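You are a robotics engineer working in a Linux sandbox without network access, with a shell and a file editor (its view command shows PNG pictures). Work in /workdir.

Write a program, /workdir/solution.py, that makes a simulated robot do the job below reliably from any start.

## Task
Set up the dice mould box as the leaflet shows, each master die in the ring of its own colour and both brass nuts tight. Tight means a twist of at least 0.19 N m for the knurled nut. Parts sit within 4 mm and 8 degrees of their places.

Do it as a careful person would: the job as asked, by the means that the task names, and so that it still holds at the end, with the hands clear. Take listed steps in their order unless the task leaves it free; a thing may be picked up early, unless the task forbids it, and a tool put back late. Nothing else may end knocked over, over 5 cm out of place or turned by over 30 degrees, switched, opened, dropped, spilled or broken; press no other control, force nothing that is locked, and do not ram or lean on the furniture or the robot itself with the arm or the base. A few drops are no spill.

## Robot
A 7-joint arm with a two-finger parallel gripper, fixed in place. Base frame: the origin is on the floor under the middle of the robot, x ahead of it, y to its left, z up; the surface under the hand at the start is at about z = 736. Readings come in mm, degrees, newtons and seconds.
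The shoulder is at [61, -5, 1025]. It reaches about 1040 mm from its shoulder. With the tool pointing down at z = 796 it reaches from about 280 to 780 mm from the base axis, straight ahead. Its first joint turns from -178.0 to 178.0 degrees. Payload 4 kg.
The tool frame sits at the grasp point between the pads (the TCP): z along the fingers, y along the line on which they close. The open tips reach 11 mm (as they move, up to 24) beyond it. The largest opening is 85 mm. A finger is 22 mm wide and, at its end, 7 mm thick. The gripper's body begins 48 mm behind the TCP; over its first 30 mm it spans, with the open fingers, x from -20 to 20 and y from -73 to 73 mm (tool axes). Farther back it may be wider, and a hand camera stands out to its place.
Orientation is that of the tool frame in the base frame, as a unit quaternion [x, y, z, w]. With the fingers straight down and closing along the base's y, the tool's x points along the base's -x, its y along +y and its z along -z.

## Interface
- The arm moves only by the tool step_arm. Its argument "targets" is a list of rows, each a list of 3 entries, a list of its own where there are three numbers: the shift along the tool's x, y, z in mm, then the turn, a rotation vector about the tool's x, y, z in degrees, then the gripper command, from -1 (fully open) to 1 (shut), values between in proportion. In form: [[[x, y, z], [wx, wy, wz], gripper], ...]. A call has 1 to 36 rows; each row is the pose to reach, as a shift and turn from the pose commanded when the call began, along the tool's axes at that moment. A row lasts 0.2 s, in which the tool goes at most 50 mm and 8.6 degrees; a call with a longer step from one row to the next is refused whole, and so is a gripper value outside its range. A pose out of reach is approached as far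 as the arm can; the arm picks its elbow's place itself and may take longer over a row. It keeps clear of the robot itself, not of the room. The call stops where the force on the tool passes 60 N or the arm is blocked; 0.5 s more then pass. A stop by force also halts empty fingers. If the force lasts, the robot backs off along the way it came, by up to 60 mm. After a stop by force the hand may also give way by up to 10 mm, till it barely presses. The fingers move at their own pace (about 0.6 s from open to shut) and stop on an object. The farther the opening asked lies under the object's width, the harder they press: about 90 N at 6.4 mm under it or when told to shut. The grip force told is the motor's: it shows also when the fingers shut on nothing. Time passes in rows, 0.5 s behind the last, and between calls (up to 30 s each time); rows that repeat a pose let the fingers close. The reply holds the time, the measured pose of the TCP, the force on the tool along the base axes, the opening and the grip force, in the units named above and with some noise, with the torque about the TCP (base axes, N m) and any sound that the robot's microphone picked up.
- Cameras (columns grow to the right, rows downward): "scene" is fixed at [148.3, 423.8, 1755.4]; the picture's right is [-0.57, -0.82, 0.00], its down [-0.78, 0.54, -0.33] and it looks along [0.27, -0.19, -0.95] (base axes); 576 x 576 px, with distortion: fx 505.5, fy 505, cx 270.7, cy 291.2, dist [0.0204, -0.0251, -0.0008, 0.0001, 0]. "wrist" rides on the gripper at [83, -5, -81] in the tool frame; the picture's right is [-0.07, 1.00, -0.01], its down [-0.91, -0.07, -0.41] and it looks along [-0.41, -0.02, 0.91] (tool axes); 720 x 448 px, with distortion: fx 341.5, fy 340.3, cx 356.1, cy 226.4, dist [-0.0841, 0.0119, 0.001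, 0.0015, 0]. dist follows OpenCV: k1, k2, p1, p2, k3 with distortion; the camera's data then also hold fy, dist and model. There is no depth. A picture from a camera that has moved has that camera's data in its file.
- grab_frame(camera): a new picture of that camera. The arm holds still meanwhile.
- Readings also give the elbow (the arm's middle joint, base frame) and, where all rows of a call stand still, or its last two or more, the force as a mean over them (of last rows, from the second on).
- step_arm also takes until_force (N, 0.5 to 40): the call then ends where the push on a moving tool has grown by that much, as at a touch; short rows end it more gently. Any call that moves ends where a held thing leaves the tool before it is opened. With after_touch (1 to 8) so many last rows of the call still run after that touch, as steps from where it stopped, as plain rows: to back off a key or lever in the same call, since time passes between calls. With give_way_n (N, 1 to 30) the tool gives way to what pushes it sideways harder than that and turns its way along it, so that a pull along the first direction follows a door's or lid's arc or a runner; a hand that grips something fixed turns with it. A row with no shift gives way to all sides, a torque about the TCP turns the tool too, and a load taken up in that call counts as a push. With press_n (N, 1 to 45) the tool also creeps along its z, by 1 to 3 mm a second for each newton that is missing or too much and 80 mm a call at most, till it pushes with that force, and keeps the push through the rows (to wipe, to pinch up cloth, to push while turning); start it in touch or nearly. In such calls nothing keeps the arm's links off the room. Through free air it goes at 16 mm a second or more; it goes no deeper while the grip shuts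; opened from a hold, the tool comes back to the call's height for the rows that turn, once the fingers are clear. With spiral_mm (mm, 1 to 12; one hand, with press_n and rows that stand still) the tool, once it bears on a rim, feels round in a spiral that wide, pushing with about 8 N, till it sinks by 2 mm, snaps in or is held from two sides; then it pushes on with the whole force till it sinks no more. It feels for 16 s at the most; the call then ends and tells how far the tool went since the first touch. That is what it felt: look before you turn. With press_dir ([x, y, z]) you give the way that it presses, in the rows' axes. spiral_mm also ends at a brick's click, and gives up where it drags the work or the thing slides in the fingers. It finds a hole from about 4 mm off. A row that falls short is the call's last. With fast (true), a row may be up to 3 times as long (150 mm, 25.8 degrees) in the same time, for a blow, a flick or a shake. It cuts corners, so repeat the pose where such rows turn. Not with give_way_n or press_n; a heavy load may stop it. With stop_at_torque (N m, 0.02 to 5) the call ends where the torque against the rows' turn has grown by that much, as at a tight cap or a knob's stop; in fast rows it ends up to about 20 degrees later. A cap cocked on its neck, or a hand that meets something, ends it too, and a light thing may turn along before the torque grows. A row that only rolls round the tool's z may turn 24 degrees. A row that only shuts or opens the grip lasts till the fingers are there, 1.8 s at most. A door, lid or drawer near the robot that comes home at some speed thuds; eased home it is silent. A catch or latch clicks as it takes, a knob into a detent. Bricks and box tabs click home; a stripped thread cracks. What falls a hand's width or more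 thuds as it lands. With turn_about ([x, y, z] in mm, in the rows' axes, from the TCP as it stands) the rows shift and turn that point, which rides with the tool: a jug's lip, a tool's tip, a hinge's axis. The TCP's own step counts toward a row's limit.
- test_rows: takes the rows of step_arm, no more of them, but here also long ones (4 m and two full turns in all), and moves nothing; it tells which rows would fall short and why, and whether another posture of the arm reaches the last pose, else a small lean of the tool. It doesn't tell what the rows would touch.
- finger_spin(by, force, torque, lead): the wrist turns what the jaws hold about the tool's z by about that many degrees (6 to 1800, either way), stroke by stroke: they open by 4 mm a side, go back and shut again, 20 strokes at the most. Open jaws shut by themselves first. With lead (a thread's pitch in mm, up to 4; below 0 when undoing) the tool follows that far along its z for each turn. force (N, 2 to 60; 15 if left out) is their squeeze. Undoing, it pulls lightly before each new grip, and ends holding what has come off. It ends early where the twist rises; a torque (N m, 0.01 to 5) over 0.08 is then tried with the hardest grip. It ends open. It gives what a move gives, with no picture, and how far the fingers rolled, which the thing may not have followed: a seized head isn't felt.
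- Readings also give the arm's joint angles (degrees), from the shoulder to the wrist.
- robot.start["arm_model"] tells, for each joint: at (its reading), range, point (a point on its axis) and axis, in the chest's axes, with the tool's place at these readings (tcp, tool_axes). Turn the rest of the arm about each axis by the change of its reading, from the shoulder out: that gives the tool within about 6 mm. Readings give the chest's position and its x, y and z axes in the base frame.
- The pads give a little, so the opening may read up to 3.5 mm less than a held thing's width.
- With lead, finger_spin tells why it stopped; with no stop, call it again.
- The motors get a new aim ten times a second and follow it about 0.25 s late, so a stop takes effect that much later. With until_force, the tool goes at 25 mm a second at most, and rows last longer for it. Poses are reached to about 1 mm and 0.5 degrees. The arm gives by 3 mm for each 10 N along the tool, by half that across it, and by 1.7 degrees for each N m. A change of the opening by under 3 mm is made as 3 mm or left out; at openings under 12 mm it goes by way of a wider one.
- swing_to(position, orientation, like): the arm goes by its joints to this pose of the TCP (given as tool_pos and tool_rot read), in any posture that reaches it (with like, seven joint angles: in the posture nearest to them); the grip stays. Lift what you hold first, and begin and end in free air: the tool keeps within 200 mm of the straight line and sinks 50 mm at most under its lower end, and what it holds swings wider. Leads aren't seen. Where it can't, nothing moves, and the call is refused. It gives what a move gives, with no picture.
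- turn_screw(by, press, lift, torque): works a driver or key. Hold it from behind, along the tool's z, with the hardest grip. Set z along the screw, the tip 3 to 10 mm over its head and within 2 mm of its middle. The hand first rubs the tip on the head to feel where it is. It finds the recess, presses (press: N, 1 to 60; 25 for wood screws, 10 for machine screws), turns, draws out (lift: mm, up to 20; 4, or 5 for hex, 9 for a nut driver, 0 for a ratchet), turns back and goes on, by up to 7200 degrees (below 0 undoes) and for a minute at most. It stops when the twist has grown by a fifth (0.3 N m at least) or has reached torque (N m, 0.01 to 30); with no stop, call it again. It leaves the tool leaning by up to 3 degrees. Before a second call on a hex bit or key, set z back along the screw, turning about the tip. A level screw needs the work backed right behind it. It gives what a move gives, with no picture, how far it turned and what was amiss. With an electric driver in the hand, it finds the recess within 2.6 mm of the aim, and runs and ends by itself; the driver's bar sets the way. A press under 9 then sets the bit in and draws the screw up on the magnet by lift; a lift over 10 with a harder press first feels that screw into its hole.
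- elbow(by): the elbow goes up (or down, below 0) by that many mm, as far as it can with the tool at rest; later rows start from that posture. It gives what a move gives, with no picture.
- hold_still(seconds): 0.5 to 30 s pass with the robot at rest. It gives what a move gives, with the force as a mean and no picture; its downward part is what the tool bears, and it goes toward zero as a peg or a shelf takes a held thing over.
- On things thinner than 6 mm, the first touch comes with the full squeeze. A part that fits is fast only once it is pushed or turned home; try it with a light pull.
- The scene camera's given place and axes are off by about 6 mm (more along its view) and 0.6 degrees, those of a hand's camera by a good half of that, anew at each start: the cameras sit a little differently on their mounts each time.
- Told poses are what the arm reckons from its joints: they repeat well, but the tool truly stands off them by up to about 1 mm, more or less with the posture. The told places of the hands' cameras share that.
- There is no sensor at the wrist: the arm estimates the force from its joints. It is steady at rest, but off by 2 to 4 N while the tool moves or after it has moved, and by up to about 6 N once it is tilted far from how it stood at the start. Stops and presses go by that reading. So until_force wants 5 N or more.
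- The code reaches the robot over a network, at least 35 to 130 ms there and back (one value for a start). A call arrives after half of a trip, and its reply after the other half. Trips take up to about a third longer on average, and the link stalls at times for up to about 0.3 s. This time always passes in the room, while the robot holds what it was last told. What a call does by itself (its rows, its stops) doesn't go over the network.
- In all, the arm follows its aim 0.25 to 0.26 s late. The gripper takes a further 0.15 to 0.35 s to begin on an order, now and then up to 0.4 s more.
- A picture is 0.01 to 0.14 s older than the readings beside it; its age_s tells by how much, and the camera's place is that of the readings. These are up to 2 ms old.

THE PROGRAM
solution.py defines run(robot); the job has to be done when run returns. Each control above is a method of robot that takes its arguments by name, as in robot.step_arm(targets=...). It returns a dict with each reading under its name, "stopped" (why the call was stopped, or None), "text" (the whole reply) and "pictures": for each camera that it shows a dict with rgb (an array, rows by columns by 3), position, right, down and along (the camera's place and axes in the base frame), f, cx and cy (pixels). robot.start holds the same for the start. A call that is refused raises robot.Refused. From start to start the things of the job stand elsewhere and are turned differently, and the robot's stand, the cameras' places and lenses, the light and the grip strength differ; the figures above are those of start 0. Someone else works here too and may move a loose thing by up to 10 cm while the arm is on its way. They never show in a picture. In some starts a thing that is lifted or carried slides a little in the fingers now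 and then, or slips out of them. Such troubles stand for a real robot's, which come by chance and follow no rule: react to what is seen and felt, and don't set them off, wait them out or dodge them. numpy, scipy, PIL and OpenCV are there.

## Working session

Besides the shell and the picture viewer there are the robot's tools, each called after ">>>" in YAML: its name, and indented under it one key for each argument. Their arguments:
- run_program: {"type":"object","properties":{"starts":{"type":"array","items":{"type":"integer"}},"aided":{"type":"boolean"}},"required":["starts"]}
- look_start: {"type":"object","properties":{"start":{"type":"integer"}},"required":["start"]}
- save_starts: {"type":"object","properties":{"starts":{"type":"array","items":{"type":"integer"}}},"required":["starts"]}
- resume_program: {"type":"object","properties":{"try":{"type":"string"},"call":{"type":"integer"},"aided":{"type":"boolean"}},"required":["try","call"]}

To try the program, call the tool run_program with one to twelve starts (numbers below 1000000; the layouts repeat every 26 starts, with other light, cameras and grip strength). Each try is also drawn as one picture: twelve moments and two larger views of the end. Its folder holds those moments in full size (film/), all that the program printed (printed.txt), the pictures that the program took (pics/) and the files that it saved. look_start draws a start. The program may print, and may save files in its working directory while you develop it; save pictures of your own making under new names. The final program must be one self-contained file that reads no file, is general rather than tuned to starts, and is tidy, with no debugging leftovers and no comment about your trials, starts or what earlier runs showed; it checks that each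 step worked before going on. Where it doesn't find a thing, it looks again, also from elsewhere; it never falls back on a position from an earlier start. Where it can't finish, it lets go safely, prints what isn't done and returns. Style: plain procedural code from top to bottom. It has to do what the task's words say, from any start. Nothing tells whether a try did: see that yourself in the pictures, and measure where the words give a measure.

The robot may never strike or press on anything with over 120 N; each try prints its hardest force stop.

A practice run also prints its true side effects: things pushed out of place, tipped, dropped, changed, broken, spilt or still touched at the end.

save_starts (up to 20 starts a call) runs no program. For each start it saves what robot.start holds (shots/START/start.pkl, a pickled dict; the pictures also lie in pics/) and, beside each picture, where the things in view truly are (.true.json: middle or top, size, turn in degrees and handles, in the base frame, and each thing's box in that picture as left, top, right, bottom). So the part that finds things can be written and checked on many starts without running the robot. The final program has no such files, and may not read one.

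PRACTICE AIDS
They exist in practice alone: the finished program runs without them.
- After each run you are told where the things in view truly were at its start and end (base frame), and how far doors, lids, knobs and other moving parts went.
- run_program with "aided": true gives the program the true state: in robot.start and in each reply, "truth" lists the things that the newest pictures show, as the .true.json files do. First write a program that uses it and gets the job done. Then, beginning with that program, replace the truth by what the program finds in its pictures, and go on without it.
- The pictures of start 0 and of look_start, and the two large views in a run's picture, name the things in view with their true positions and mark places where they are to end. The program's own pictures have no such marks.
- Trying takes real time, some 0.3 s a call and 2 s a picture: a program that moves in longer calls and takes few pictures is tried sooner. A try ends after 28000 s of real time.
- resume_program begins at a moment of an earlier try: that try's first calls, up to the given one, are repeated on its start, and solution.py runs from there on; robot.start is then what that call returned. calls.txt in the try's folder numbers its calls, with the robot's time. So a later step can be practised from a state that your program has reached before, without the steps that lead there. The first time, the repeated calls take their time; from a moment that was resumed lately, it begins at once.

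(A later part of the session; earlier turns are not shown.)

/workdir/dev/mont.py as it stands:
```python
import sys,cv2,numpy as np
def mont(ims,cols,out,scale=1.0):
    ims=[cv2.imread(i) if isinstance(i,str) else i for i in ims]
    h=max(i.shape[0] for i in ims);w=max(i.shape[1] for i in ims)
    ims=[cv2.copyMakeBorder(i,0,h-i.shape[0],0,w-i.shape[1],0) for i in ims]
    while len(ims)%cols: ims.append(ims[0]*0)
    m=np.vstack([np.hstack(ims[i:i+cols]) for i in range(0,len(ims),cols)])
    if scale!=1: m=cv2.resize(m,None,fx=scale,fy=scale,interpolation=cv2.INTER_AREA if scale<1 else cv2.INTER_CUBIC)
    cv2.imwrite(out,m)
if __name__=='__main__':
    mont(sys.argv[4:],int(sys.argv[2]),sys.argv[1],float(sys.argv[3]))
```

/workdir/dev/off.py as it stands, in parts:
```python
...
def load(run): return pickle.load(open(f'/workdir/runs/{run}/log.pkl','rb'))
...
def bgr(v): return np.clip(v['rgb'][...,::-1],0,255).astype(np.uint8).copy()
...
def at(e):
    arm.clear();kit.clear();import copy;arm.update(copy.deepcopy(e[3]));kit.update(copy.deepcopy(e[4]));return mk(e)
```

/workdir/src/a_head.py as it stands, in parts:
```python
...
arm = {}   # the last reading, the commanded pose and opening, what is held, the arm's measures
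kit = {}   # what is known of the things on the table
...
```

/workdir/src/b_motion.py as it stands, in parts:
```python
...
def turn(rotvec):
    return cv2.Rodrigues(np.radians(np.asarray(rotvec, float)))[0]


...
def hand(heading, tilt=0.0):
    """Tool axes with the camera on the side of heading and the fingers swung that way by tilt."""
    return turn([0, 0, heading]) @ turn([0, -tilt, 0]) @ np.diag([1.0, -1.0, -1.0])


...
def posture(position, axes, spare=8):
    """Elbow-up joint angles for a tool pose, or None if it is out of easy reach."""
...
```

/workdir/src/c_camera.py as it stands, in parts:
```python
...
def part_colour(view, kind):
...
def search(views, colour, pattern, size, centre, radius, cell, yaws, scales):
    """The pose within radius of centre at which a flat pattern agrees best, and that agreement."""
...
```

```bash
cd /workdir && cat src/g_nuts.py src/z_run.py; cat dev/mk.sh dev/gen.sh dev/tr.sh; cat dev/dbg.py; cat dev/sum.py; ls dev; ls
```

```text
# ---------------------------------------------------------------- the nuts

def reach_nut(robot, stud, turned):
    """Put the open fingers round the nut on a stud, with the wrist wound back for a full stroke."""
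    height = STUD_HEIGHT - SEAT_DEPTHS["nut"] + PAD_HEIGHTS["nut"] - turned / 360
    place = [*stud, max(height, FRAME_HEIGHT + PAD_HEIGHTS["nut"]), 0]
    width = WIDTHS["nut"] * kit["scale"]
    if not track_plate(look_at(robot, on_plate([*1.1 * stud, 0, 0])[:3], 300), kit["plate"]):
        find_plate_again(robot)
    position = on_plate(place)[:3] + UP * tip_reach(width)
    set_jaws(robot, width + 11)
    travel(robot, position + UP * 25, hand(bearing(position) + STROKE / 2))
    if not glide(robot, position, pace=4, until_force=9):
        raise Setback("the fingers met something on their way to the nut")


def grip_nut(robot):
    if abs(set_jaws(robot, 0) - WIDTHS["nut"] * kit["scale"]) > 4:
        raise Setback("the nut is not between the fingers")


def open_round_nut(robot):
    set_jaws(robot, WIDTHS["nut"] * kit["scale"] + 9)


def stroke_left():
    position, axes = arm["aim"]
    return wrap(azimuth(axes[:, 0]) - bearing(position)) + STROKE / 2


def wind_back(robot):
    open_round_nut(robot)
    roll(robot, stroke_left() - STROKE)
    grip_nut(robot)


def run_down(robot, nut, angle):
    """Spin a nut that is still clear of the frame till it has been turned by this angle in all."""
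    while nut["turned"] < angle - 5:
        if stroke_left() < 30:
            wind_back(robot)
        stroke = min(stroke_left(), angle - nut["turned"])
        before = stroke_left()
        free = roll(robot, stroke, stroke / 360, stop_at_torque=0.35)
        nut["turned"] += before - stroke_left()
        if not free:
            return


def bears_twist(robot):
    """Turn on in small steps for as long as the nut resists; True once it bears well over the twist that is asked."""
    twists = []
    while stroke_left() > 0 and (len(twists) < 4 or np.mean(twists[-3:]) > 0.12):
        roll(robot, 2.5)
        twists.append(arm["reading"]["torque"][2])
        if any(sum(twists[-count:]) / count > margin * TIGHT for count, margin in ((1, 3.7), (3, 2.4), (8, 1.85))):
            say('# twists OK', twists)
            return True
    say('# twists', twists)
    return False


def tighten(robot, nut):
    """Turn a nut slowly till it is tight, bearing down on it so that the plate does not turn along."""
    tight = False
    while not tight:
        if nut["turned"] > 3600:
            raise Setback("the nut does not come tight")
        if stroke_left() < 50:
            wind_back(robot)
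        before = stroke_left()
        roll(robot, 0, 9)
        if not roll(robot, before - 30, before / 360, pace=8, stop_at_torque=0.28):
            roll(robot, 0, 9)
            tight = bears_twist(robot)
        glide(robot, np.r_[arm["aim"][0][:2], tool_pose()[0][2]])
        nut["turned"] += before - stroke_left()
    say('# NOTE turned', nut["turned"], (tool_pose()[0][2] - tip_reach(arm["reading"]["gripper_width"]) - kit["plate"][2]) / kit["scale"])


def work_nut(robot, nut, tight, ease=0.0):
    """Run a nut down till it is just clear of the frame; if asked, tighten it and ease it again by an angle."""
    reach_nut(robot, nut["stud"], nut["turned"])
    grip_nut(robot)
    run_down(robot, nut, ((STUD_HEIGHT - FRAME_HEIGHT) * kit["scale"] - SEAT_DEPTHS["nut"] - 1.3) * 360)
    if tight:
        tighten(robot, nut)
    if ease:
        if stroke_left() > STROKE - ease:
            open_round_nut(robot)
            roll(robot, ease)
            grip_nut(robot)
        roll(robot, 0, 9)
        roll(robot, -ease, pace=8)
        roll(robot, 0, -9)
    open_round_nut(robot)
    snapshot(robot)  #DBG
    lift(robot, 55)


# ---------------------------------------------------------------- the job

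def fitting(places):
    return [(f"fitting the {kind} die" if kind in DICE else f"fitting a {kind}", fit_part, kind, place) for kind, place in places]


def steps():
    """The leaflet's steps in their order, as name, action and arguments.

    The nuts are drawn down in turn, since a nut that is tightened alone lifts the frame's other end.
    """
    inside = fitting([(colour, [*SOCKETS[kit["rings"].index(colour)], -SEAT_DEPTHS["die"], 0]) for colour in DICE] +
                     [("cone", [*hole, -SEAT_DEPTHS["cone"], 0]) for hole in CONE_HOLES])
    box = fitting([("long wall", [0, side * GROOVE[1], -SEAT_DEPTHS["long wall"], 0]) for side in (1, -1)] +
                  [("short wall", [side * GROOVE[0], 0, -SEAT_DEPTHS["short wall"], 90]) for side in (1, -1)] +
                  [("frame", [0, 0, FRAME_HEIGHT, 0])] +
                  [("nut", [*stud, STUD_HEIGHT - SEAT_DEPTHS["nut"], 0]) for stud in STUDS])
    first, second = (dict(stud=stud, turned=0.0) for stud in STUDS)
    return inside + [("checking the dice and cones", review)] + inside + box + [
        ("running the first nut down", work_nut, first, False),
        ("running the second nut down", work_nut, second, True, 100.0),
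        ("tightening the first nut", work_nut, first, True),
        ("tightening the second nut", work_nut, second, True)]


def run(robot):
    learn_arm(robot.start)
    scene = robot.start["pictures"]["scene"]
    middle = scene["position"] + np.array(scene["along"]) * (ROUGH_TABLE - scene["position"][2]) / scene["along"][2]
    kit.clear()
    kit.update(table=ROUGH_TABLE, middle=middle, scale=1.0, loose=[], fitted=[], doubtful=[], surveys=0)
    if not persist(robot, "finding the kit", survey):
        print("Nothing is done: the mould plate was not found.")
        return
    say('# kit', kit['plate'], arm['mount_error'], kit['rings'], *['\n#  %s %s %.2f' % (p['kind'], p['pose'][:2], p['fitness']) for p in kit['loose']])
    to_do = steps()
    while to_do:
        say('## ', to_do[0][0], arm['reading']['clock'])
        if not persist(robot, *to_do[0]):
            print("Not done: " + ", ".join(dict.fromkeys(item[0] for item in to_do if not is_fitted(item[-1]))))
            return
        to_do.pop(0)
    persist(robot, "clearing the hand", look_at, kit["plate"][:3], 330)
    print("The mould box is set up and both nuts are tight.")
cd /workdir; cat src/[a-y]_*.py $1 dev/dbg.py > solution.py; python3 -m py_compile solution.py
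# gen.sh run pic : resume the whole job from that picture
cd /workdir; python3 - <<'PY'
s=open('src/z_run.py').read()
i=s.index('    learn_arm(robot.start)');j=s.index('    to_do = steps()')
open('dev/_gen.py','w').write(s[:i]+'    restore(robot)\n'+s[j:])
PY
python3 dev/res.py $1 $2 dev/_gen.py
# tr.sh run from to : compact trace
awk -v a=$2 -v b=$3 '$1+0>0{n=$1} n>=a&&n<=b' /workdir/runs/$1/trace.txt | sed -E 's/step_ //; s/work_nut\///; s/\/roll//; s/; the commanded.*//; s/stopped in row/STOP/; s/: the force on the tool changed by as much as was asked//; s/ t [0-9.]+ p / p /; s/stop_at_torque/sat/;s/until_force/uf/' | cut -c1-${4:-150}


# ---- development wrapper: logs calls and pictures
import pickle,time,traceback
np.set_printoptions(precision=2,suppress=True,linewidth=170)
LOG=[];OUT=[]
def say(*a): OUT.append(' '.join(str(x) for x in a))
def ht(R): return np.degrees([np.arctan2(R[0,1],-R[1,1]),np.arctan2(R[2,0],-R[2,2]),R[2,1]])
class Spy:
    def __init__(s,r): s.r=r;s.start=r.start;s.Refused=r.Refused;s.n=0
    def __getattr__(s,name):
        def call(**k):
            r=getattr(s.r,name)(**k);s.n+=1
            st='/'.join(f.name for f in traceback.extract_stack()[:-1] if f.name in globals() and f.name not in('run','main','step','swing','snapshot','job','persist','fit_part','glide','travel'))
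            if name=='grab_frame':
                import copy
                LOG.append((st,r,arm['reading'],copy.deepcopy({a:b for a,b in arm.items() if a!='reading'}),copy.deepcopy(kit),s.n));say(s.n,'PIC',len(LOG)-1,st)
            elif 'tool_pos' in r:
                R=Rotation.from_quat(r['tool_rot']).as_matrix()
                extra=[l for l in r['text'].split('\n') if l.split(':')[0] not in ('clock','tool_pos','tool_rot','force','torque','gripper_width','grip_force','joint angles','elbow','chest position','chest axes','truth','mean force') and not l.startswith('joints allow')]
                say(s.n,name[:5],st,{a:b for a,b in k.items() if a not in('targets','position','orientation','like')} or '','t',r['clock'],'p',*r['tool_pos'],'h',*ht(R).round(1),'F',*r['force'],'T',*r['torque'],'w',r['gripper_width'],r['grip_force'],*extra)
            return r
        return call
job=run
def run(robot):
    t=time.time()
    try: job(Spy(robot))
    finally:
        pickle.dump(LOG,open('log.pkl','wb'));open('trace.txt','w').write('\n'.join(OUT)+'\n');print('real',round(time.time()-t))
# short report of runs: sum.py prefix [v]
import sys,glob,re,numpy as np
for d in sorted(glob.glob(f'/workdir/runs/{sys.argv[1]}*')):
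    try: T=open(d+'/trace.txt').read().split('\n')
    except FileNotFoundError: continue
    print('==',d.split('/')[-1]);stp='';last='';seen={}
    def nums(l): return [float(x) for x in re.findall(r'-?\d+\.?\d*(?:e-?\d+)?',l)]
    def col(p,i): return [nums(l)[i] for l in T if l.startswith(p)] or [np.nan]
    for l in T:
        if l.startswith('## '): stp=' '.join(l[4:].replace('fitting ','').split()[:-1])
        if l[:1].isdigit(): last=l.split()[0]
        if l.startswith(('# SETBACK','# NOTE')+(('# twists',) if len(sys.argv)>2 else ())) and 'proud' not in l and 'slipped' not in l:
            seen[l]=seen.get(l,0)+1
            if seen[l]<3: print(' ',last,re.sub(r'(\.\d)\d{3,}',r'\1',re.sub(r' +',' ',l[2:170])))
        elif 'heard' in l or ('stopped' in l and 'as much as was asked' not in l and 'torque grew' not in l):
            print(' ',last,stp,*l.split()[1:3],'t',re.search(r' t ([\d.]+)',l)[1],re.sub(r'; the commanded.*','',l[l.index(' w '):])[:100])
    tr=col('# short',1);n=[int(a) for a,b in zip(tr,tr[1:]+[1]) if b==1]
    print('  stands min %.2f'%min(col('# stands',0)),'pecks',*n,'proud',*col('# NOTE proud',0))
_gen.py
_res.py
a1.py
a2.py
a3.py
cam0.py
dbg.py
ds.pkl
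ds.py
e1.py
e2.py
e3.py
e4.py
e5.py
e6.py
ed.py
gen.sh
lib0.py
mk.sh
mont.py
off.py
pics.py
q0.pkl
res.py
sum.py
t1.py
t10.py
t11.py
t2.py
t3.py
t4.py
t5.py
t6.py
t7.py
t8.py
t9.py
tr.sh
x1.py
x2.py
x3.py
x4.py
x5.py
x6.py
__pycache__
dev
m1.png
m2.png
m3.png
pics
runs
shots
solution.py
src
src_bak1
src_old
start0
```

```bash
cd /workdir && sh dev/mk.sh src/z_run.py; cat dev/off.py dev/res.py dev/ed.py dev/pics.py dev/t9.py; ls runs; df -h . | tail -1
```

```text
# offline helpers: loads the sources, replays logged pictures
import glob,pickle,sys,json,time
sys.path.insert(0,'/workdir/dev')
from mont import mont
for f in sorted(glob.glob('/workdir/src/[a-y]_*.py')): exec(compile(open(f).read(),f,'exec'))
np.set_printoptions(precision=2,suppress=True,linewidth=170)
class Fake:
    def __init__(s,r): s.r=r
    def grab_frame(s,camera): return s.r
def load(run): return pickle.load(open(f'/workdir/runs/{run}/log.pkl','rb'))
def mk(entry):
    arm['reading']=entry[2];return snapshot(Fake(entry[1]))
def begin(n): kit.clear();learn_arm(pickle.load(open(f'/workdir/shots/{n}/start.pkl','rb')))
def truth(n): return json.load(open(f'/workdir/shots/{n}/pics/000_scene.true.json'))['things']
def bgr(v): return np.clip(v['rgb'][...,::-1],0,255).astype(np.uint8).copy()
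def grey(a): return cv2.cvtColor(np.clip(a*255,0,255).astype(np.uint8),cv2.COLOR_GRAY2BGR)
def dots(im,uv,c=(0,255,255),r=0):
    for p in np.reshape(uv,(-1,2)): cv2.circle(im,tuple(np.round(p).astype(int).tolist()),r,c,-1)
    return im
def crop(v,P,pad=14,size=300,img=None):
    uv=project(v,P);a=np.clip(uv.min(0)-pad,0,[700,430]).astype(int);b=np.clip(uv.max(0)+pad,a+10,[720,448]).astype(int)
    z=size/max(b-a)
    im=cv2.resize((bgr(v) if img is None else img)[a[1]:b[1],a[0]:b[0]],None,fx=z,fy=z,interpolation=cv2.INTER_CUBIC)
    return dots(im,(uv-a+.5)*z-.5,(255,255,255),1 if z>2 else 0)
QUIET=[False]
def say(*a):
    if not QUIET[0]: print(*a)
def ht(R): return np.degrees([np.arctan2(R[0,1],-R[1,1]),np.arctan2(R[2,0],-R[2,2]),R[2,1]])
def at(e):
    arm.clear();kit.clear();import copy;arm.update(copy.deepcopy(e[3]));kit.update(copy.deepcopy(e[4]));return mk(e)
# usage: res.py run pic file  -> solution.py with the state of that picture embedded; call restore(robot) first
import sys,pickle,base64,subprocess
L=pickle.load(open(f'/workdir/runs/{sys.argv[1]}/log.pkl','rb'));e=L[int(sys.argv[2])]
blob=base64.b64encode(pickle.dumps((e[3],e[4]))).decode()
open('/workdir/dev/_res.py','w').write(open(sys.argv[3]).read()+f'''

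def restore(robot):
    import pickle,base64
    a,k=pickle.loads(base64.b64decode({blob!r}));arm.update(a);kit.update(k)
    arm['reading']=robot.hold_still(seconds=0.5)
''')
subprocess.run(['sh','/workdir/dev/mk.sh','dev/_res.py']);print('resume at call',e[5])
def rep(f,a,b):
    p='/workdir/src/'+f;s=open(p).read()
    assert s.count(a)==1,(s.count(a),a)
    open(p,'w').write(s.replace(a,b))
def fun(f,name,text):
    """replace a top-level function (empty text removes it)"""
    import re
    p='/workdir/src/'+f;s=open(p).read();i=s.index('\ndef '+name+'(')+1
    m=re.search(r'\n\n\n(?=\S)',s[i:]);j=i+m.end() if m else len(s)
    open(p,'w').write(s[:i]+(text.strip('\n')+('\n\n\n' if m else '\n') if text else '')+s[j:] if m or text else s[:i].rstrip('\n')+'\n')
# pics.py run cols scale i j k ...  [crop]
from off import *
L=load(sys.argv[1]);a=sys.argv[4:];c='crop' in a
ims=[]
for i in [int(x) for x in a if x!='crop']:
    im=np.ascontiguousarray(L[i][1]['pictures']['wrist']['rgb'][...,::-1]).astype(np.uint8)
    if c: im=im[120:448,180:540].copy()
    cv2.putText(im,str(i),(4,18),0,.6,(255,255,255),2);ims.append(im)
mont(ims,int(sys.argv[2]),'/workdir/m1.png',float(sys.argv[3]))
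exec(open('/workdir/dev/t5.py').read().split("if __name__")[0])
rng=np.random.default_rng(int(sys.argv[1]));fails=0;t0=time.time();from collections import Counter;C=Counter()
for it in range(int(sys.argv[2])):
    n=int(rng.integers(26));world(n);s=kit['scale']
    k=int(rng.integers(0,5));S=steps()[12:30]
    for _,_,kind,place in S[:k]:
        kit['loose']=[p for p in kit['loose'] if p['kind']!=kind];kit['fitted'].append(dict(kind=kind,place=place))
    kind=[S[k][2],S[k][2],S[k][2],'cone','nut'][it%5];kit['loose']=[p for p in kit['loose'] if p['kind']!=kind]
    while True:
        c=kit['plate'][:3]+np.r_[rng.normal(size=2)*[70,200][it%2],0]
        pose=np.r_[0,0,0,0,rng.choice([58,90,180]) if kind=='nut' else 90,rng.uniform(0,360),s];pts=body(kind,pose)
        pose[:3]=np.r_[(c-(pts.min(0)+pts.max(0))/2)[:2],floor_at(c)-pts[:,2].min()]
        O=obstacles();O=O[O[:,2]>floor_at(c)+1]
        ax=placed(pose,np.linspace([0,0,6],[0,0,HEIGHTS[kind]-6],8))
        r=np.linalg.norm((c-arm['shoulder'])[:2])
        if cKDTree(O[:,:2]).query(ax[:,:2])[0].min()>WIDTHS[shape_of(kind)]/2 and 200<c[0] and r<850:break
    part=dict(kind=kind,pose=pose);kit['loose'].append(part);out=[];d=cKDTree(O[:,:2]).query(ax[:,:2])[0].min()
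    for j in range(4):
        try:g=plan_rearranging(part)
        except Setback: out.append('FAIL');break
        ax=hand(g['heading'],g['last_tilt']);R=ax@g['axes'].T@axes_of(part['pose'])
        part['pose']=pose_from(g['point']+UP*g['rise'],R);out.append('%d:%d>%d w%d'%(g['cost'],ht(g['axes'])[1],g['last_tilt'],g['width']))
        if upright(part['pose']):break
    else: out.append('LOOP')
    C[(shape_of(kind),len(out) if upright(part['pose']) else out[-1])]+=1
    if not upright(part['pose']) or it<6: print(n,kind,pose[:6],'r%d'%r,'floor',round(floor_at(c)-kit['table']),'gap %.0f'%d,*out)
print(C,time.time()-t0)
003_start3
004_start0
005_start0
006_start0
007_start1
007_start2
008_start0
009_start0
010_start0
011_start0
012_start0
013_start0
014_start0
016_start0
016_start3
016_start6
017_start3
018_start3
019_start3
020_start101
020_start102
020_start103
020_start104
020_start105
020_start106
020_start108
020_start109
022_start101
022_start102
022_start103
022_start104
022_start106
022_start108
022_start109
022_start110
022_start111
022_start112
023_start103
023_start106
023_start108
023_start112
/dev/vda        252G  6.0G   76G   8% /
```

```bash
cd /workdir && grep -n "PIC" runs/022_start106/trace.txt | awk '$3>=125' | cut -c1-90 | head -70
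```

```text
915:684 PIC 125 choose/pick_out/examine
918:687 PIC 126 choose/pick_out/examine
926:692 PIC 127 rearrange/take
941:706 PIC 128 choose/pick_out/examine
944:709 PIC 129 choose/pick_out/examine
947:712 PIC 130 choose/pick_out/examine
953:716 PIC 131 choose/pick_out/examine
957:720 PIC 132 choose/pick_out/examine
960:723 PIC 133 choose/pick_out/examine
967:727 PIC 134 rearrange/take
982:741 PIC 135 choose/pick_out/examine
986:745 PIC 136 choose/pick_out/examine
989:748 PIC 137 choose/pick_out/examine
996:752 PIC 138 rearrange/take
1011:766 PIC 139 choose/pick_out/examine
1015:770 PIC 140 choose/pick_out/examine
1018:773 PIC 141 choose/pick_out/examine
1025:777 PIC 142 rearrange/take
1032:782 PIC 143 choose/look_at
1035:785 PIC 144 choose/pick_out/examine
1038:788 PIC 145 choose/pick_out/examine
1041:791 PIC 146 choose/pick_out/examine
1046:794 PIC 147 choose/pick_out/examine
1050:798 PIC 148 choose/pick_out/examine
1053:801 PIC 149 choose/pick_out/examine
1060:805 PIC 150 rearrange/take
1075:819 PIC 151 choose/pick_out/examine
1079:823 PIC 152 choose/pick_out/examine
1082:826 PIC 153 choose/pick_out/examine
1089:830 PIC 154 rearrange/take
1104:844 PIC 155 choose/pick_out/examine
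1108:848 PIC 156 choose/pick_out/examine
1111:851 PIC 157 choose/pick_out/examine
1118:855 PIC 158 rearrange/take
1133:869 PIC 159 choose/pick_out/examine
1136:872 PIC 160 choose/pick_out/examine
1139:875 PIC 161 choose/pick_out/examine
1147:880 PIC 162 rearrange/take
1162:894 PIC 163 choose/pick_out/examine
1166:898 PIC 164 choose/pick_out/examine
1169:901 PIC 165 choose/pick_out/examine
1176:905 PIC 166 rearrange/take
1191:919 PIC 167 choose/pick_out/examine
1194:922 PIC 168 choose/pick_out/examine
1197:925 PIC 169 choose/pick_out/examine
1205:930 PIC 170 rearrange/take
1220:944 PIC 171 choose/pick_out/examine
1224:948 PIC 172 choose/pick_out/examine
1227:951 PIC 173 choose/pick_out/examine
1234:955 PIC 174 rearrange/take
1249:969 PIC 175 choose/pick_out/examine
1253:973 PIC 176 choose/pick_out/examine
1256:976 PIC 177 choose/pick_out/examine
1263:980 PIC 178 rearrange/take
1274:989 PIC 179 choose/look_at
1277:992 PIC 180 choose/pick_out/examine
1280:995 PIC 181 choose/pick_out/examine
1283:998 PIC 182 choose/pick_out/examine
1289:1002 PIC 183 choose/pick_out/examine
1293:1006 PIC 184 choose/pick_out/examine
1296:1009 PIC 185 choose/pick_out/examine
1304:1013 PIC 186 rearrange/take
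```

```bash
cd /workdir && cat > dev/n1.py <<'E'
from off import *
import off
run=sys.argv[1];L=load(run);ims=[]
for i in map(int,sys.argv[2:]):
    v=at(L[i]);m=(part_colour(v,'nut')*v['open']>0.5).astype(np.uint8)
    n,lab,st,c=cv2.connectedComponentsWithStats(m)
    k=min(range(1,n),key=lambda k:np.hypot(*(c[k]-[360,240]))-0.2*st[k,4]**.5*10 if st[k,4]>100 else 1e9)
    x,y=c[k].astype(int);r=int(max(st[k,2:4])*0.9)
    im=cv2.resize(bgr(v)[max(y-r,0):y+r,max(x-r,0):x+r],(240,240),interpolation=cv2.INTER_CUBIC);cv2.putText(im,str(i),(4,18),0,.6,(255,255,255),2);ims.append(im)
mont(ims,4,'/workdir/m1.png',1)
E
cd dev && python3 n1.py 022_start106 135 136 137 138 139 140 141 142 151 152 153 154 155 156 157 158; cd ..; sh dev/tr.sh 022_start106 741 790 190
```

```text
741 PIC 135 choose/pick_out/examine
742 choose/pick_out/examine  p 473.8 -274.9 876.5 h -93.0 54.9 -0.1 F 0.4 0.7 0.4 T 0.09 -0.1 -0.24 w 33.3 0.1
743 swing choose/pick_out/examine  p 356.6 -355.0 875.7 h 6.9 54.4 0.1 F -1.5 0.2 0.4 T 0.04 -0.12 -0.2 w 33.3 0.1
744 choose/pick_out/examine  p 356.9 -355.2 866.2 h 6.8 54.5 0.0 F -1.4 -0.5 0.1 T 0.08 -0.15 -0.06 w 33.3 0.1
745 PIC 136 choose/pick_out/examine
746 choose/pick_out/examine  p 356.7 -355.2 876.0 h 6.8 54.4 0.1 F -1.5 0.3 -0.6 T 0.06 -0.21 -0.16 w 33.3 0.0
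747 swing choose/pick_out/examine  p 485.3 -371.7 887.1 h -43.2 4.5 -0.2 F -0.5 0.6 0.2 T -0.06 -0.08 -0.19 w 33.3 0.1
748 PIC 137 choose/pick_out/examine
# examine {'yellow': 0.64, 'nut': 0.8}
# locate nut [ 442.37 -354.75  735.12    0.     50.58  329.56] moved [ 0.52 -0.23] fit [ 1.22 -0.23] agree 0.79 share 0.62
# plan nut 2.2 36.0 50.6 [ 445.7 -350.8  731.4] -102.3 [-30.44   0.     0.  ]
749 rearrange/take/set_jaws  p 485.3 -371.7 887.2 h -43.2 4.6 -0.2 F -0.5 0.5 0.2 T -0.04 -0.08 -0.18 w 35.8 0.3
750 swing rearrange/take  p 452.6 -360.9 876.0 h -30.6 -0.1 -0.2 F 0.5 0.0 -0.3 T 0.1 0.14 -0.14 w 35.8 0.1
751 rearrange/take  p 453.1 -361.1 809.7 h -30.6 -0.1 -0.2 F -0.9 1.1 -0.2 T -0.09 -0.04 -0.09 w 35.8 0.0
752 PIC 138 rearrange/take
# locate nut [ 441.86 -354.63  735.36    0.     50.76  328.94] moved [-0.51  0.12] fit [-0.51  0.12] agree 0.91 share 0.56
753 rearrange/take  p 452.7 -361.2 796.3 h -31.1 0.1 -0.1 F -0.8 0.9 -0.2 T -0.06 -0.05 -0.08 w 35.8 0.1
754 rearrange/take {'uf': 9} p 453.0 -361.3 760.0 h -31.1 0.1 -0.1 F 0.6 0.8 -0.4 T -0.09 0.05 -0.07 w 35.8 0.0
755 rearrange/take/set_jaws  p 452.7 -361.2 759.6 h -31.1 0.1 -0.1 F 0.7 1.3 -0.4 T -0.13 0.04 -0.06 w 23.7 55.0
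756 rearrange/take/lift  p 452.9 -361.5 780.2 h -31.1 0.1 -0.1 F 0.7 0.3 -1.9 T -0.02 0.07 -0.13 w 23.7 53.8
757 rearrange/set_down  p 451.9 -360.7 876.2 h -31.1 0.1 -0.1 F 0.3 1.7 -0.6 T -0.07 0.1 -0.08 w 23.7 53.8
758 swing rearrange/set_down  p 447.5 -340.1 875.7 h -102.2 50.5 -0.0 F 0.5 0.6 -1.2 T -0.02 -0.01 -0.28 w 23.7 54.0
759 rearrange/set_down  p 448.6 -341.0 776.3 h -102.2 50.6 -0.1 F 0.7 1.1 0.2 T 0.1 -0.05 -0.2 w 23.7 54.1
760 rearrange/set_down/lower {'uf': 5} p 448.2 -341.1 756.0 h -102.3 50.5 -0.0 F 1.0 1.4 -0.7 T 0.0 -0.06 -0.24 w 23.7 53.8 STOP 12
761 rearrange/set_down/release/set_jaws  p 447.5 -340.6 756.7 h -102.3 50.5 -0.0 F 0.8 1.0 0.3 T -0.03 -0.11 -0.14 w 30.4 0.0
762 rearrange/set_down/release/lift  p 447.7 -340.4 811.7 h -102.4 50.4 -0.1 F 1.2 2.0 -0.1 T 0.0 -0.05 -0.31 w 30.4 0.0
763 choose/pick_out/examine  p 448.3 -340.6 877.7 h -102.2 50.4 -0.1 F 1.2 0.9 -0.3 T -0.01 -0.03 -0.3 w 30.4 0.1
764 swing choose/pick_out/examine  p 470.0 -262.1 875.6 h -92.2 54.6 -0.0 F 0.6 -0.3 -0.6 T 0.01 -0.08 -0.18 w 30.4 0.0
765 choose/pick_out/examine  p 469.2 -262.0 865.6 h -92.3 54.6 0.0 F 0.4 1.6 0.3 T -0.02 0.0 -0.14 w 30.4 0.0
766 PIC 139 choose/pick_out/examine
767 choose/pick_out/examine  p 469.3 -262.5 875.8 h -92.3 54.5 0.0 F 0.1 1.4 -0.8 T -0.08 -0.02 -0.2 w 30.4 0.1
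768 swing choose/pick_out/examine  p 353.7 -344.0 875.8 h 7.9 54.5 0.1 F -0.4 -0.9 0.7 T 0.1 -0.01 -0.07 w 30.4 0.1
769 choose/pick_out/examine  p 353.9 -344.4 866.1 h 7.9 54.5 0.1 F -1.6 -1.7 0.7 T 0.23 -0.1 0.08 w 30.4 0.0
770 PIC 140 choose/pick_out/examine
771 choose/pick_out/examine  p 353.8 -344.0 876.2 h 7.8 54.4 0.0 F -1.8 -0.4 -1.5 T 0.21 -0.32 -0.16 w 30.4 0.0
772 swing choose/pick_out/examine  p 482.5 -358.3 884.0 h -42.2 4.5 -0.1 F 0.5 0.9 0.4 T -0.09 0.14 -0.2 w 30.4 0.1
773 PIC 141 choose/pick_out/examine
# examine {'yellow': 0.48, 'nut': 0.57}
# locate nut [ 452.91 -356.92  735.28    0.     44.53  131.94] moved [-1.31  0.73] fit [-1.31  0.73] agree 0.57 share 0.61
# plan nut 3.6 36.0 -39.5 [ 405.7 -310.8  731.4] -42.0 [-48.06   5.     0.  ]
774 rearrange/take/set_jaws  p 482.8 -357.9 884.1 h -42.3 4.6 0.1 F 0.5 0.5 0.6 T -0.05 0.12 -0.15 w 36.5 0.1
775 swing rearrange/take  p 440.9 -343.7 876.5 h -48.1 5.0 -0.2 F 1.1 0.7 -1.2 T -0.09 0.17 -0.06 w 36.5 0.1
776 rearrange/take  p 441.4 -344.1 809.7 h -48.1 5.0 -0.1 F 0.8 1.1 -0.3 T -0.13 0.25 -0.15 w 36.5 0.0
777 PIC 142 rearrange/take
# locate nut [ 457.07 -360.1   735.3     0.     48.01  135.1 ] moved [ 4.15 -3.18] fit [-0.05 -0.38] agree 0.35 share 0.30
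# SETBACK fitting a nut it is not where it was seen
778 let_go/set_jaws  p 441.2 -344.0 809.7 h -48.1 5.0 -0.1 F 0.8 1.1 -0.4 T -0.13 0.25 -0.17 w 40.3 0.0
779 let_go/lift  p 441.4 -344.2 830.3 h -48.1 5.0 -0.1 F -0.2 0.4 -0.2 T -0.04 -0.01 -0.22 w 40.3 0.0
780 choose/look_at  p 441.2 -343.7 876.4 h -48.1 5.0 -0.1 F 0.7 1.0 -0.1 T -0.03 0.07 -0.13 w 40.3 0.1
781 swing choose/look_at  p 449.2 -312.9 1025.4 h -42.3 29.5 0.1 F 1.3 0.1 -0.9 T -0.03 0.06 -0.3 w 40.3 0.0
782 PIC 143 choose/look_at
783 swing choose/pick_out/examine  p 446.7 -229.2 876.1 h -91.1 54.8 0.2 F 0.1 0.6 0.5 T 0.09 -0.05 -0.14 w 40.3 0.1
784 choose/pick_out/examine  p 446.8 -229.0 867.5 h -91.2 54.7 0.3 F 0.9 1.6 0.9 T 0.1 -0.04 -0.18 w 40.3 0.0
785 PIC 144 choose/pick_out/examine
786 choose/pick_out/examine  p 446.4 -229.3 876.1 h -91.1 54.6 0.2 F 0.3 1.1 -0.7 T -0.04 -0.01 -0.2 w 40.3 0.0
787 swing choose/pick_out/examine  p 462.5 -325.0 895.0 h -41.4 4.5 0.3 F 0.1 0.4 -1.7 T -0.08 0.07 -0.28 w 40.3 0.0
788 PIC 145 choose/pick_out/examine
789 swing choose/pick_out/examine  p 504.5 -297.6 875.6 h -151.0 49.4 0.1 F 2.0 1.7 -1.0 T -0.24 0.15 -0.08 w 40.3 0.1
790 choose/pick_out/examine  p 504.3 -297.6 875.0 h -151.0 49.4 0.1 F 1.8 1.7 -0.9 T -0.26 0.1 -0.07 w 40.3 0.0
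```

View /workdir/m1.png

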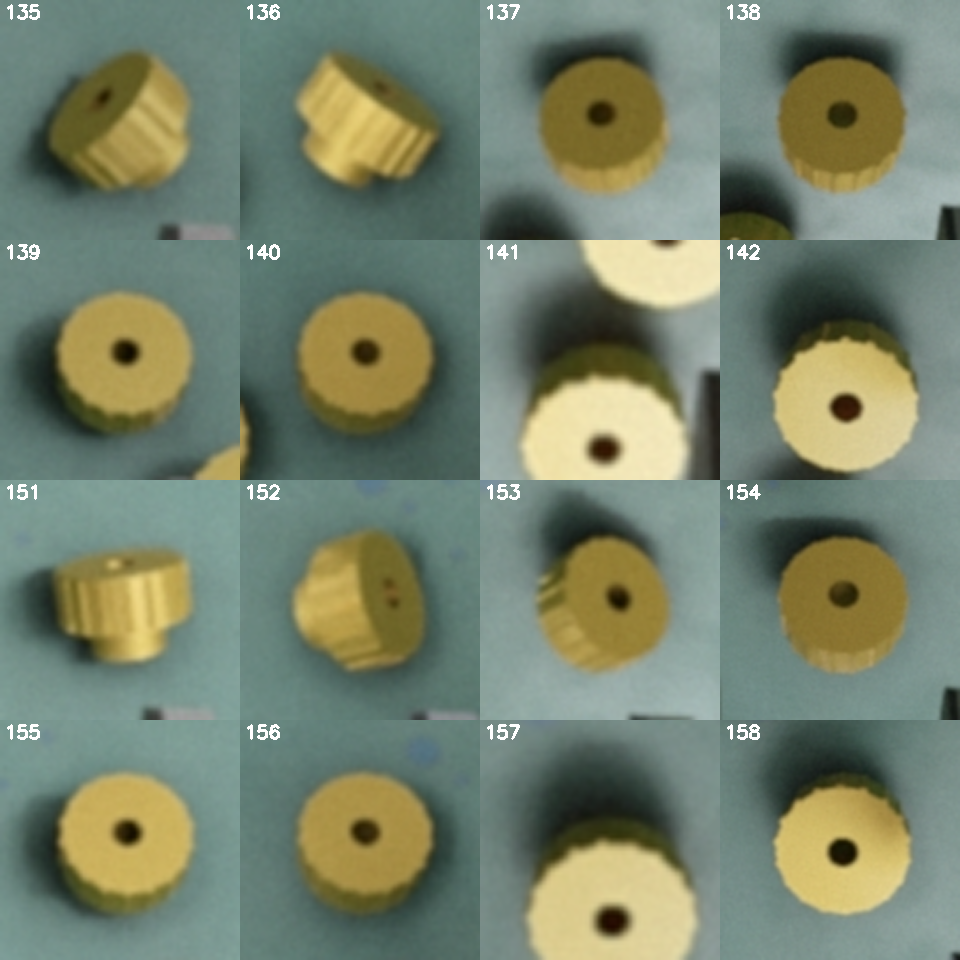

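```bash
cd /workdir && grep -n "SETBACK" runs/022_start104/trace.txt | head -4; grep "PIC" runs/022_start104/trace.txt | awk '{printf "%s:%s:%s ", $1,$3,$4}' | cut -c900-2600
```

```text
495:# SETBACK fitting a cone it slipped out of the fingers
613:# SETBACK fitting a long wall it slipped out of the fingers
664:# SETBACK fitting a long wall it was not found
681:# SETBACK fitting a long wall it was not found
/examine 211:41:choose/pick_out/examine 215:42:take 224:43:line_up 230:44: 235:45:take 244:46:line_up 250:47: 255:48:rearrange/take 269:49:choose/pick_out/examine 272:50:choose/pick_out/examine 274:51:choose/pick_out/examine 278:52:take 287:53:line_up 293:54: 298:55:take 307:56:line_up 313:57: 318:58:take 327:59:line_up 333:60: 338:61:take 347:62:line_up 353:63: 358:64:rearrange/take 370:65:choose/look_at 373:66:choose/pick_out/examine 377:67:choose/pick_out/examine 380:68:choose/pick_out/examine 384:69:rearrange/take 398:70:choose/pick_out/examine 402:71:choose/pick_out/examine 405:72:choose/pick_out/examine 409:73:take 418:74:line_up 424:75: 427:76:review/look_at 429:77:review/in_place/look_at 431:78:review/in_place/look_at 433:79:review/in_place/look_at 437:80:take 446:81:choose/look_at 450:82:take 459:83:line_up 470:84: 473:85:choose/survey/look_round 475:86:choose/survey/look_round 477:87:choose/survey/look_round 479:88:choose/survey/look_round 481:89:choose/survey/look_round 483:90:choose/survey/look_round 485:91:choose/survey/look_round 489:92:choose/survey/look_round 491:93:choose/survey/look_round 493:94:choose/survey/look_round 495:95:choose/survey/look_round 497:96:choose/survey/look_round 499:97:choose/survey/look_round 501:98:choose/survey/look_round 505:99:choose/survey/look_round 507:100:choose/survey/look_round 509:101:choose/survey/look_round 511:102:choose/survey/look_round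 513:103:choose/survey/look_round 515:104:choose/survey/look_round 517:105:choose/survey/look_round 521:106:choose/survey/look_round 523:107:choose/survey/look_round 525:108:choose/survey/look_round 527:109:choose/survey/look_round 529:110:choose/survey/look_round 531:111:choose/survey/
```

```bash
cd /workdir && sh dev/tr.sh 022_start104 436 447 170; cd dev && python3 pics.py 022_start104 2 0.9 80 81 82 86
```

```text
436 take  p 657.6 -77.2 847.5 h -83.1 -0.4 0.1 F 0.6 0.7 0.1 T -0.13 0.0 -0.02 w 14.7 0.0
437 PIC 80 take
# wall [ 0.05 -0.13  0.    0.    0.   -0.13  0.  ] 0.9041095890410958
438 take  p 658.1 -76.8 833.7 h -83.7 -0.0 0.2 F 0.6 0.8 -0.2 T -0.19 0.05 -0.04 w 14.7 0.1
439 take {'uf': 9} p 658.0 -77.0 797.3 h -83.7 -0.0 0.3 F -0.2 -0.2 0.9 T 0.11 0.03 -0.02 w 14.7 0.1
440 take/set_jaws  p 658.1 -77.0 797.7 h -83.5 -0.0 0.3 F -0.1 -0.1 1.0 T 0.11 0.02 0.01 w 4.8 74.2
441 take/lift  p 657.5 -76.7 818.0 h -83.7 -0.0 0.3 F 1.2 0.9 -0.7 T -0.12 0.08 -0.1 w 4.8 73.4
442 line_up  p 657.9 -76.4 912.2 h -83.7 0.2 0.0 F 0.0 -0.3 -0.3 T 0.12 0.03 -0.06 w 0.0 61.8 heard: thud STOP 4: the held thing left the tool
# SETBACK fitting a long wall it slipped out of the fingers
443 let_go/set_jaws  p 657.8 -76.4 912.1 h -83.7 0.2 0.0 F 0.0 -0.3 -0.2 T 0.11 0.04 -0.06 w 3.9 0.1
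444 let_go/lift  p 657.7 -76.3 932.5 h -83.7 0.2 0.0 F -0.3 0.4 0.1 T -0.02 -0.09 -0.08 w 3.9 0.0
445 swing choose/look_at  p 629.3 -30.7 1003.3 h -5.9 27.5 -0.1 F -0.6 -0.9 0.3 T 0.17 0.0 0.02 w 3.9 0.1
446 PIC 81 choose/look_at
# plan long wall 2.6 15.7 0.0 [481.2 183.8 746.5] 8.2 [-83.29   0.     0.  ]
447 take/set_jaws  p 629.5 -31.0 1003.2 h -5.9 27.7 -0.0 F -0.7 -1.1 1.0 T 0.18 0.07 0.05 w 15.9 0.0
```

View /workdir/m1.png

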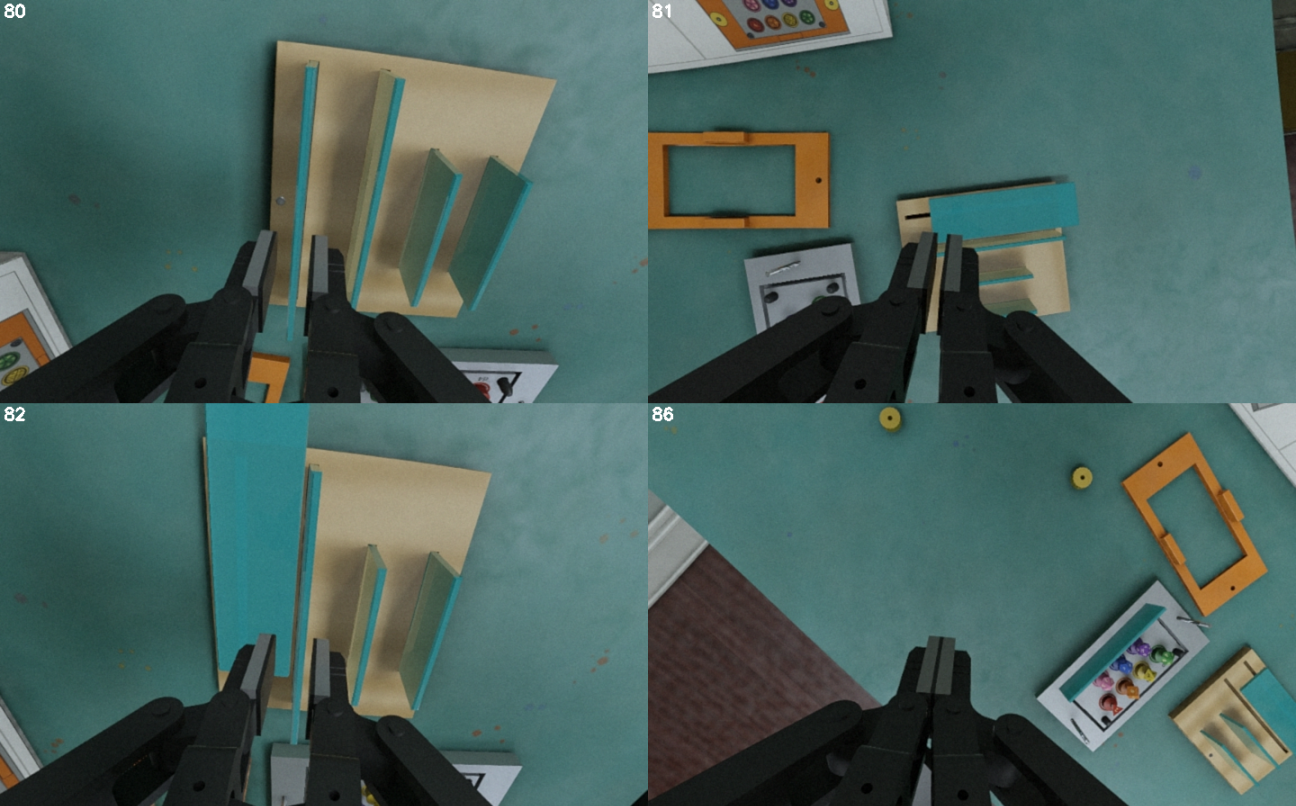

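```bash
cd /workdir/dev && cat > s1.py <<'E'
from off import *
import re
def tcp_height(j):
    upper,fore,palm=arm['links']
    f=turn([0,j[1]+j[3],0])
    return arm['shoulder'][2]+upper*np.cos(np.radians(j[1]))+fore*f[2,2]+palm*(f@turn([0,0,-j[4]])@turn([0,j[5],0]))[2,2]
for run in ('022_start108','022_start106'):
    L=load(run);at(L[20]);prev=None;out=[]
    for l in open(f'/workdir/runs/{run}/trace.txt'):
        m=re.search(r' p (\S+) (\S+) (\S+) h (\S+) (\S+)',l)
        if not m: continue
        v=[float(x) for x in m.groups()];cur=posture(np.array(v[:3]),hand(v[3],v[4]),-4)
        if ' swing' in l and prev is not None and cur is not None:
            z=[tcp_height(j) for j in np.linspace(prev,cur,11)]
            out.append((min(z)-kit['table'],min(z[0],z[-1])-min(z),z[-1]-v[2],l.split()[0],l.split()[2],pv[3:],v[3:]))
        prev=cur;pv=v
    for o in sorted(out)[:8]: print(np.array(o[:3]),*o[3:])
    print(np.quantile([o[1] for o in out],[.5,.8,.9,.97,1]),arm['links'],arm['limits'].T)
E
python3 s1.py
```

```text
[ 33.37 111.48   0.  ] 556 choose/pick_out/examine [-5.5, 50.4] [94.4, 50.2]
[ 33.95 111.2   -0.  ] 489 choose/pick_out/examine [-27.8, 50.3] [72.2, 50.3]
[ 35.79 108.96  -0.  ] 655 choose/pick_out/examine [-32.6, 50.2] [67.2, 50.3]
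[ 36.84 107.91  -0.  ] 629 choose/pick_out/examine [-32.0, 50.7] [68.1, 50.4]
[ 37.55 102.8    0.  ] 207 choose/pick_out/examine [-2.6, 50.2] [97.4, 50.6]
[ 37.8  102.25  -0.  ] 114 choose/pick_out/examine [1.5, 50.3] [101.9, 50.4]
[ 39.78 105.17  -0.  ] 581 choose/pick_out/examine [-6.1, 50.3] [94.0, 50.5]
[ 40.3  104.65   0.  ] 546 choose/pick_out/examine [-31.6, 50.5] [68.4, 50.4]
[  0.    10.31  33.21 106.51 111.48] [420.78 314.43 309.5 ] [[-175. -126. -175.    2. -175. -117. -175.]
 [ 175.  126.  175.  145.  175.  117.  175.]]
[ 30.91 113.88  -0.  ] 326 choose/pick_out/examine [-84.7, 54.5] [15.3, 54.5]
[ 43.71 100.87   0.  ] 658 choose/pick_out/examine [-95.2, 54.6] [4.7, 54.4]
[46.95 97.73 -0.  ] 184 choose/pick_out/examine [-77.7, 54.7] [22.2, 54.4]
[51.81 92.28  0.  ] 718 choose/pick_out/examine [-88.3, 54.8] [11.8, 54.9]
[58.77 86.12 -0.  ] 427 choose/pick_out/examine [-94.6, 54.4] [5.1, 54.8]
[61.73 82.75 -0.  ] 1004 choose/pick_out/examine [-68.3, 54.5] [32.0, 54.4]
[62.21 82.97  0.  ] 946 choose/pick_out/examine [-74.8, 54.6] [25.1, 54.7]
[64.06 80.33  0.  ] 821 choose/pick_out/examine [-82.1, 54.4] [18.3, 54.4]
[  2.19  28.06  38.56  82.87 113.88] [420.77 314.44 309.5 ] [[-175. -126. -175.    2. -175. -117. -175.]
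 [ 175.  126.  175.  145.  175.  117.  175.]]
```

```bash
cd /workdir && grep -n "^## " runs/022_start110/trace.txt | tail -5; a=$(grep -n "running the second" runs/022_start110/trace.txt | cut -d: -f1); n=$(sed -n "$((a+1))p" runs/022_start110/trace.txt | cut -d' ' -f1); sh dev/tr.sh 022_start110 $((n+20)) $((n+75)) 200 | grep -v "wind_back" | sed -E 's/ p [-0-9.]+ [-0-9.]+ / z /; s/ T [-0-9.]+ [-0-9.]+ / T /; s/( h [-0-9.]+) [-0-9.]+ [-0-9.]+/\1/'
```

```text
701:##  fitting a nut 884.5
748:##  fitting a nut 957.2
835:##  running the first nut down 1084.2
864:##  running the second nut down 1155.8
968:##  tightening the first nut 1347.7
664 run_down {'sat': 0.35} z 832.0 h -92.8 F -1.8 -3.4 -0.2 T -0.12 w 25.2 89.3
668 tighten  z 832.0 h 173.1 F -3.8 -3.1 13.2 T 0.12 w 24.8 89.5
669 tighten {'sat': 0.28} z 831.2 h -84.8 F -3.8 -2.8 13.3 T 0.02 w 24.8 89.4
670 tighten  z 831.0 h -84.7 F 0.7 0.6 -0.6 T 0.03 w 24.8 89.4
674 tighten  z 831.2 h 173.2 F -1.1 -1.2 13.6 T 0.05 w 23.6 89.5
675 tighten {'sat': 0.28} z 830.3 h -84.7 F -1.0 0.6 12.2 T 0.01 w 23.6 89.8
676 tighten  z 830.1 h -84.7 F 0.6 1.5 -0.7 T -0.14 w 23.6 89.9
680 tighten  z 830.3 h 173.3 F -2.2 -2.3 14.1 T -0.04 w 24.8 89.8
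681 tighten {'sat': 0.28} z 829.4 h -84.7 F -2.3 -2.9 13.3 T 0.07 w 24.8 89.2
682 tighten  z 829.4 h -84.7 F -0.2 0.2 -0.2 T 0.02 w 24.8 90.5
686 tighten  z 829.3 h 173.2 F -2.0 -3.2 14.4 T 0.11 w 25.2 89.1
687 tighten {'sat': 0.28} z 828.5 h -84.7 F -1.4 -1.4 13.8 T 0.12 w 25.2 90.0
688 tighten  z 828.4 h -84.7 F 1.3 1.5 -0.6 T 0.11 w 25.2 89.4
692 tighten  z 828.6 h 172.9 F -3.3 -3.8 15.9 T -0.09 w 24.5 89.8
693 tighten {'sat': 0.28} z 827.7 h -14.7 F -1.5 -2.2 1.0 T 0.01 w 23.6 89.5 STOP 25: the torque grew by the amount asked
694 tighten  z 827.5 h -14.8 F -2.3 -3.1 15.3 T 0.08 w 23.6 89.9
695 tighten/bears_twist  z 827.5 h -17.1 F -2.7 -1.7 14.6 T 0.13 w 23.6 89.6
696 tighten/bears_twist  z 827.5 h -19.2 F -1.1 -1.6 13.7 T 0.22 w 23.6 90.0
697 tighten/bears_twist  z 827.5 h -21.9 F -2.2 -1.8 13.6 T 0.07 w 23.6 90.0
698 tighten/bears_twist  z 827.4 h -24.4 F -2.4 -1.7 14.8 T 0.05 w 23.6 90.2
# twists [0.13, 0.22, 0.07, 0.05]
699 tighten  z 827.5 h -24.6 F 1.5 1.1 2.5 T 0.02 w 23.6 90.1
700 tighten  z 827.5 h -24.6 F -1.0 -0.8 14.9 T -0.04 w 23.6 89.2
701 tighten {'sat': 0.28} z 827.3 h -28.8 F -1.4 -1.8 0.0 T -0.01 w 23.6 89.8 STOP 2: the torque grew by the amount asked
702 tighten  z 827.5 h -28.8 F -3.0 -2.6 12.6 T -0.06 w 23.6 89.6
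703 tighten/bears_twist  z 827.5 h -30.7 F -3.4 -2.2 13.8 T 0.02 w 23.6 89.4
704 tighten/bears_twist  z 827.5 h -33.2 F -2.1 -1.9 13.6 T -0.01 w 23.6 89.3
705 tighten/bears_twist  z 827.5 h -35.6 F -2.2 -2.6 13.3 T 0.09 w 23.1 89.8
706 tighten/bears_twist  z 827.5 h -38.2 F -1.8 -1.6 13.4 T 0.16 w 23.1 89.5
# twists [0.02, -0.01, 0.09, 0.16]
707 tighten  z 827.6 h -38.4 F 1.6 1.0 0.0 T 0.08 w 23.1 89.9
708 tighten  z 827.6 h -38.6 F -2.2 -1.8 14.3 T 0.02 w 23.1 89.5
709 tighten {'sat': 0.28} z 827.6 h -39.6 F -1.6 0.0 1.6 T -0.1 w 23.1 89.7 STOP 2: the torque grew by the amount asked
710 tighten  z 827.5 h -39.6 F -2.3 -0.3 14.2 T -0.06 w 23.1 89.5
711 tighten/bears_twist  z 827.6 h -41.6 F -2.0 0.7 13.7 T 0.03 w 23.1 89.8
712 tighten/bears_twist  z 827.5 h -44.0 F -0.6 -0.5 14.0 T 0.19 w 23.1 89.5
713 tighten/bears_twist  z 827.5 h -46.7 F 1.4 -1.0 14.3 T 0.11 w 23.1 89.7
714 tighten/bears_twist  z 827.4 h -49.3 F 2.1 0.1 13.2 T 0.24 w 23.1 89.1
715 tighten/bears_twist  z 827.4 h -51.8 F 0.6 -1.7 14.2 T 0.18 w 23.1 89.6
716 tighten/bears_twist  z 827.4 h -54.1 F -0.4 -1.5 13.8 T 0.12 w 23.1 89.7
```

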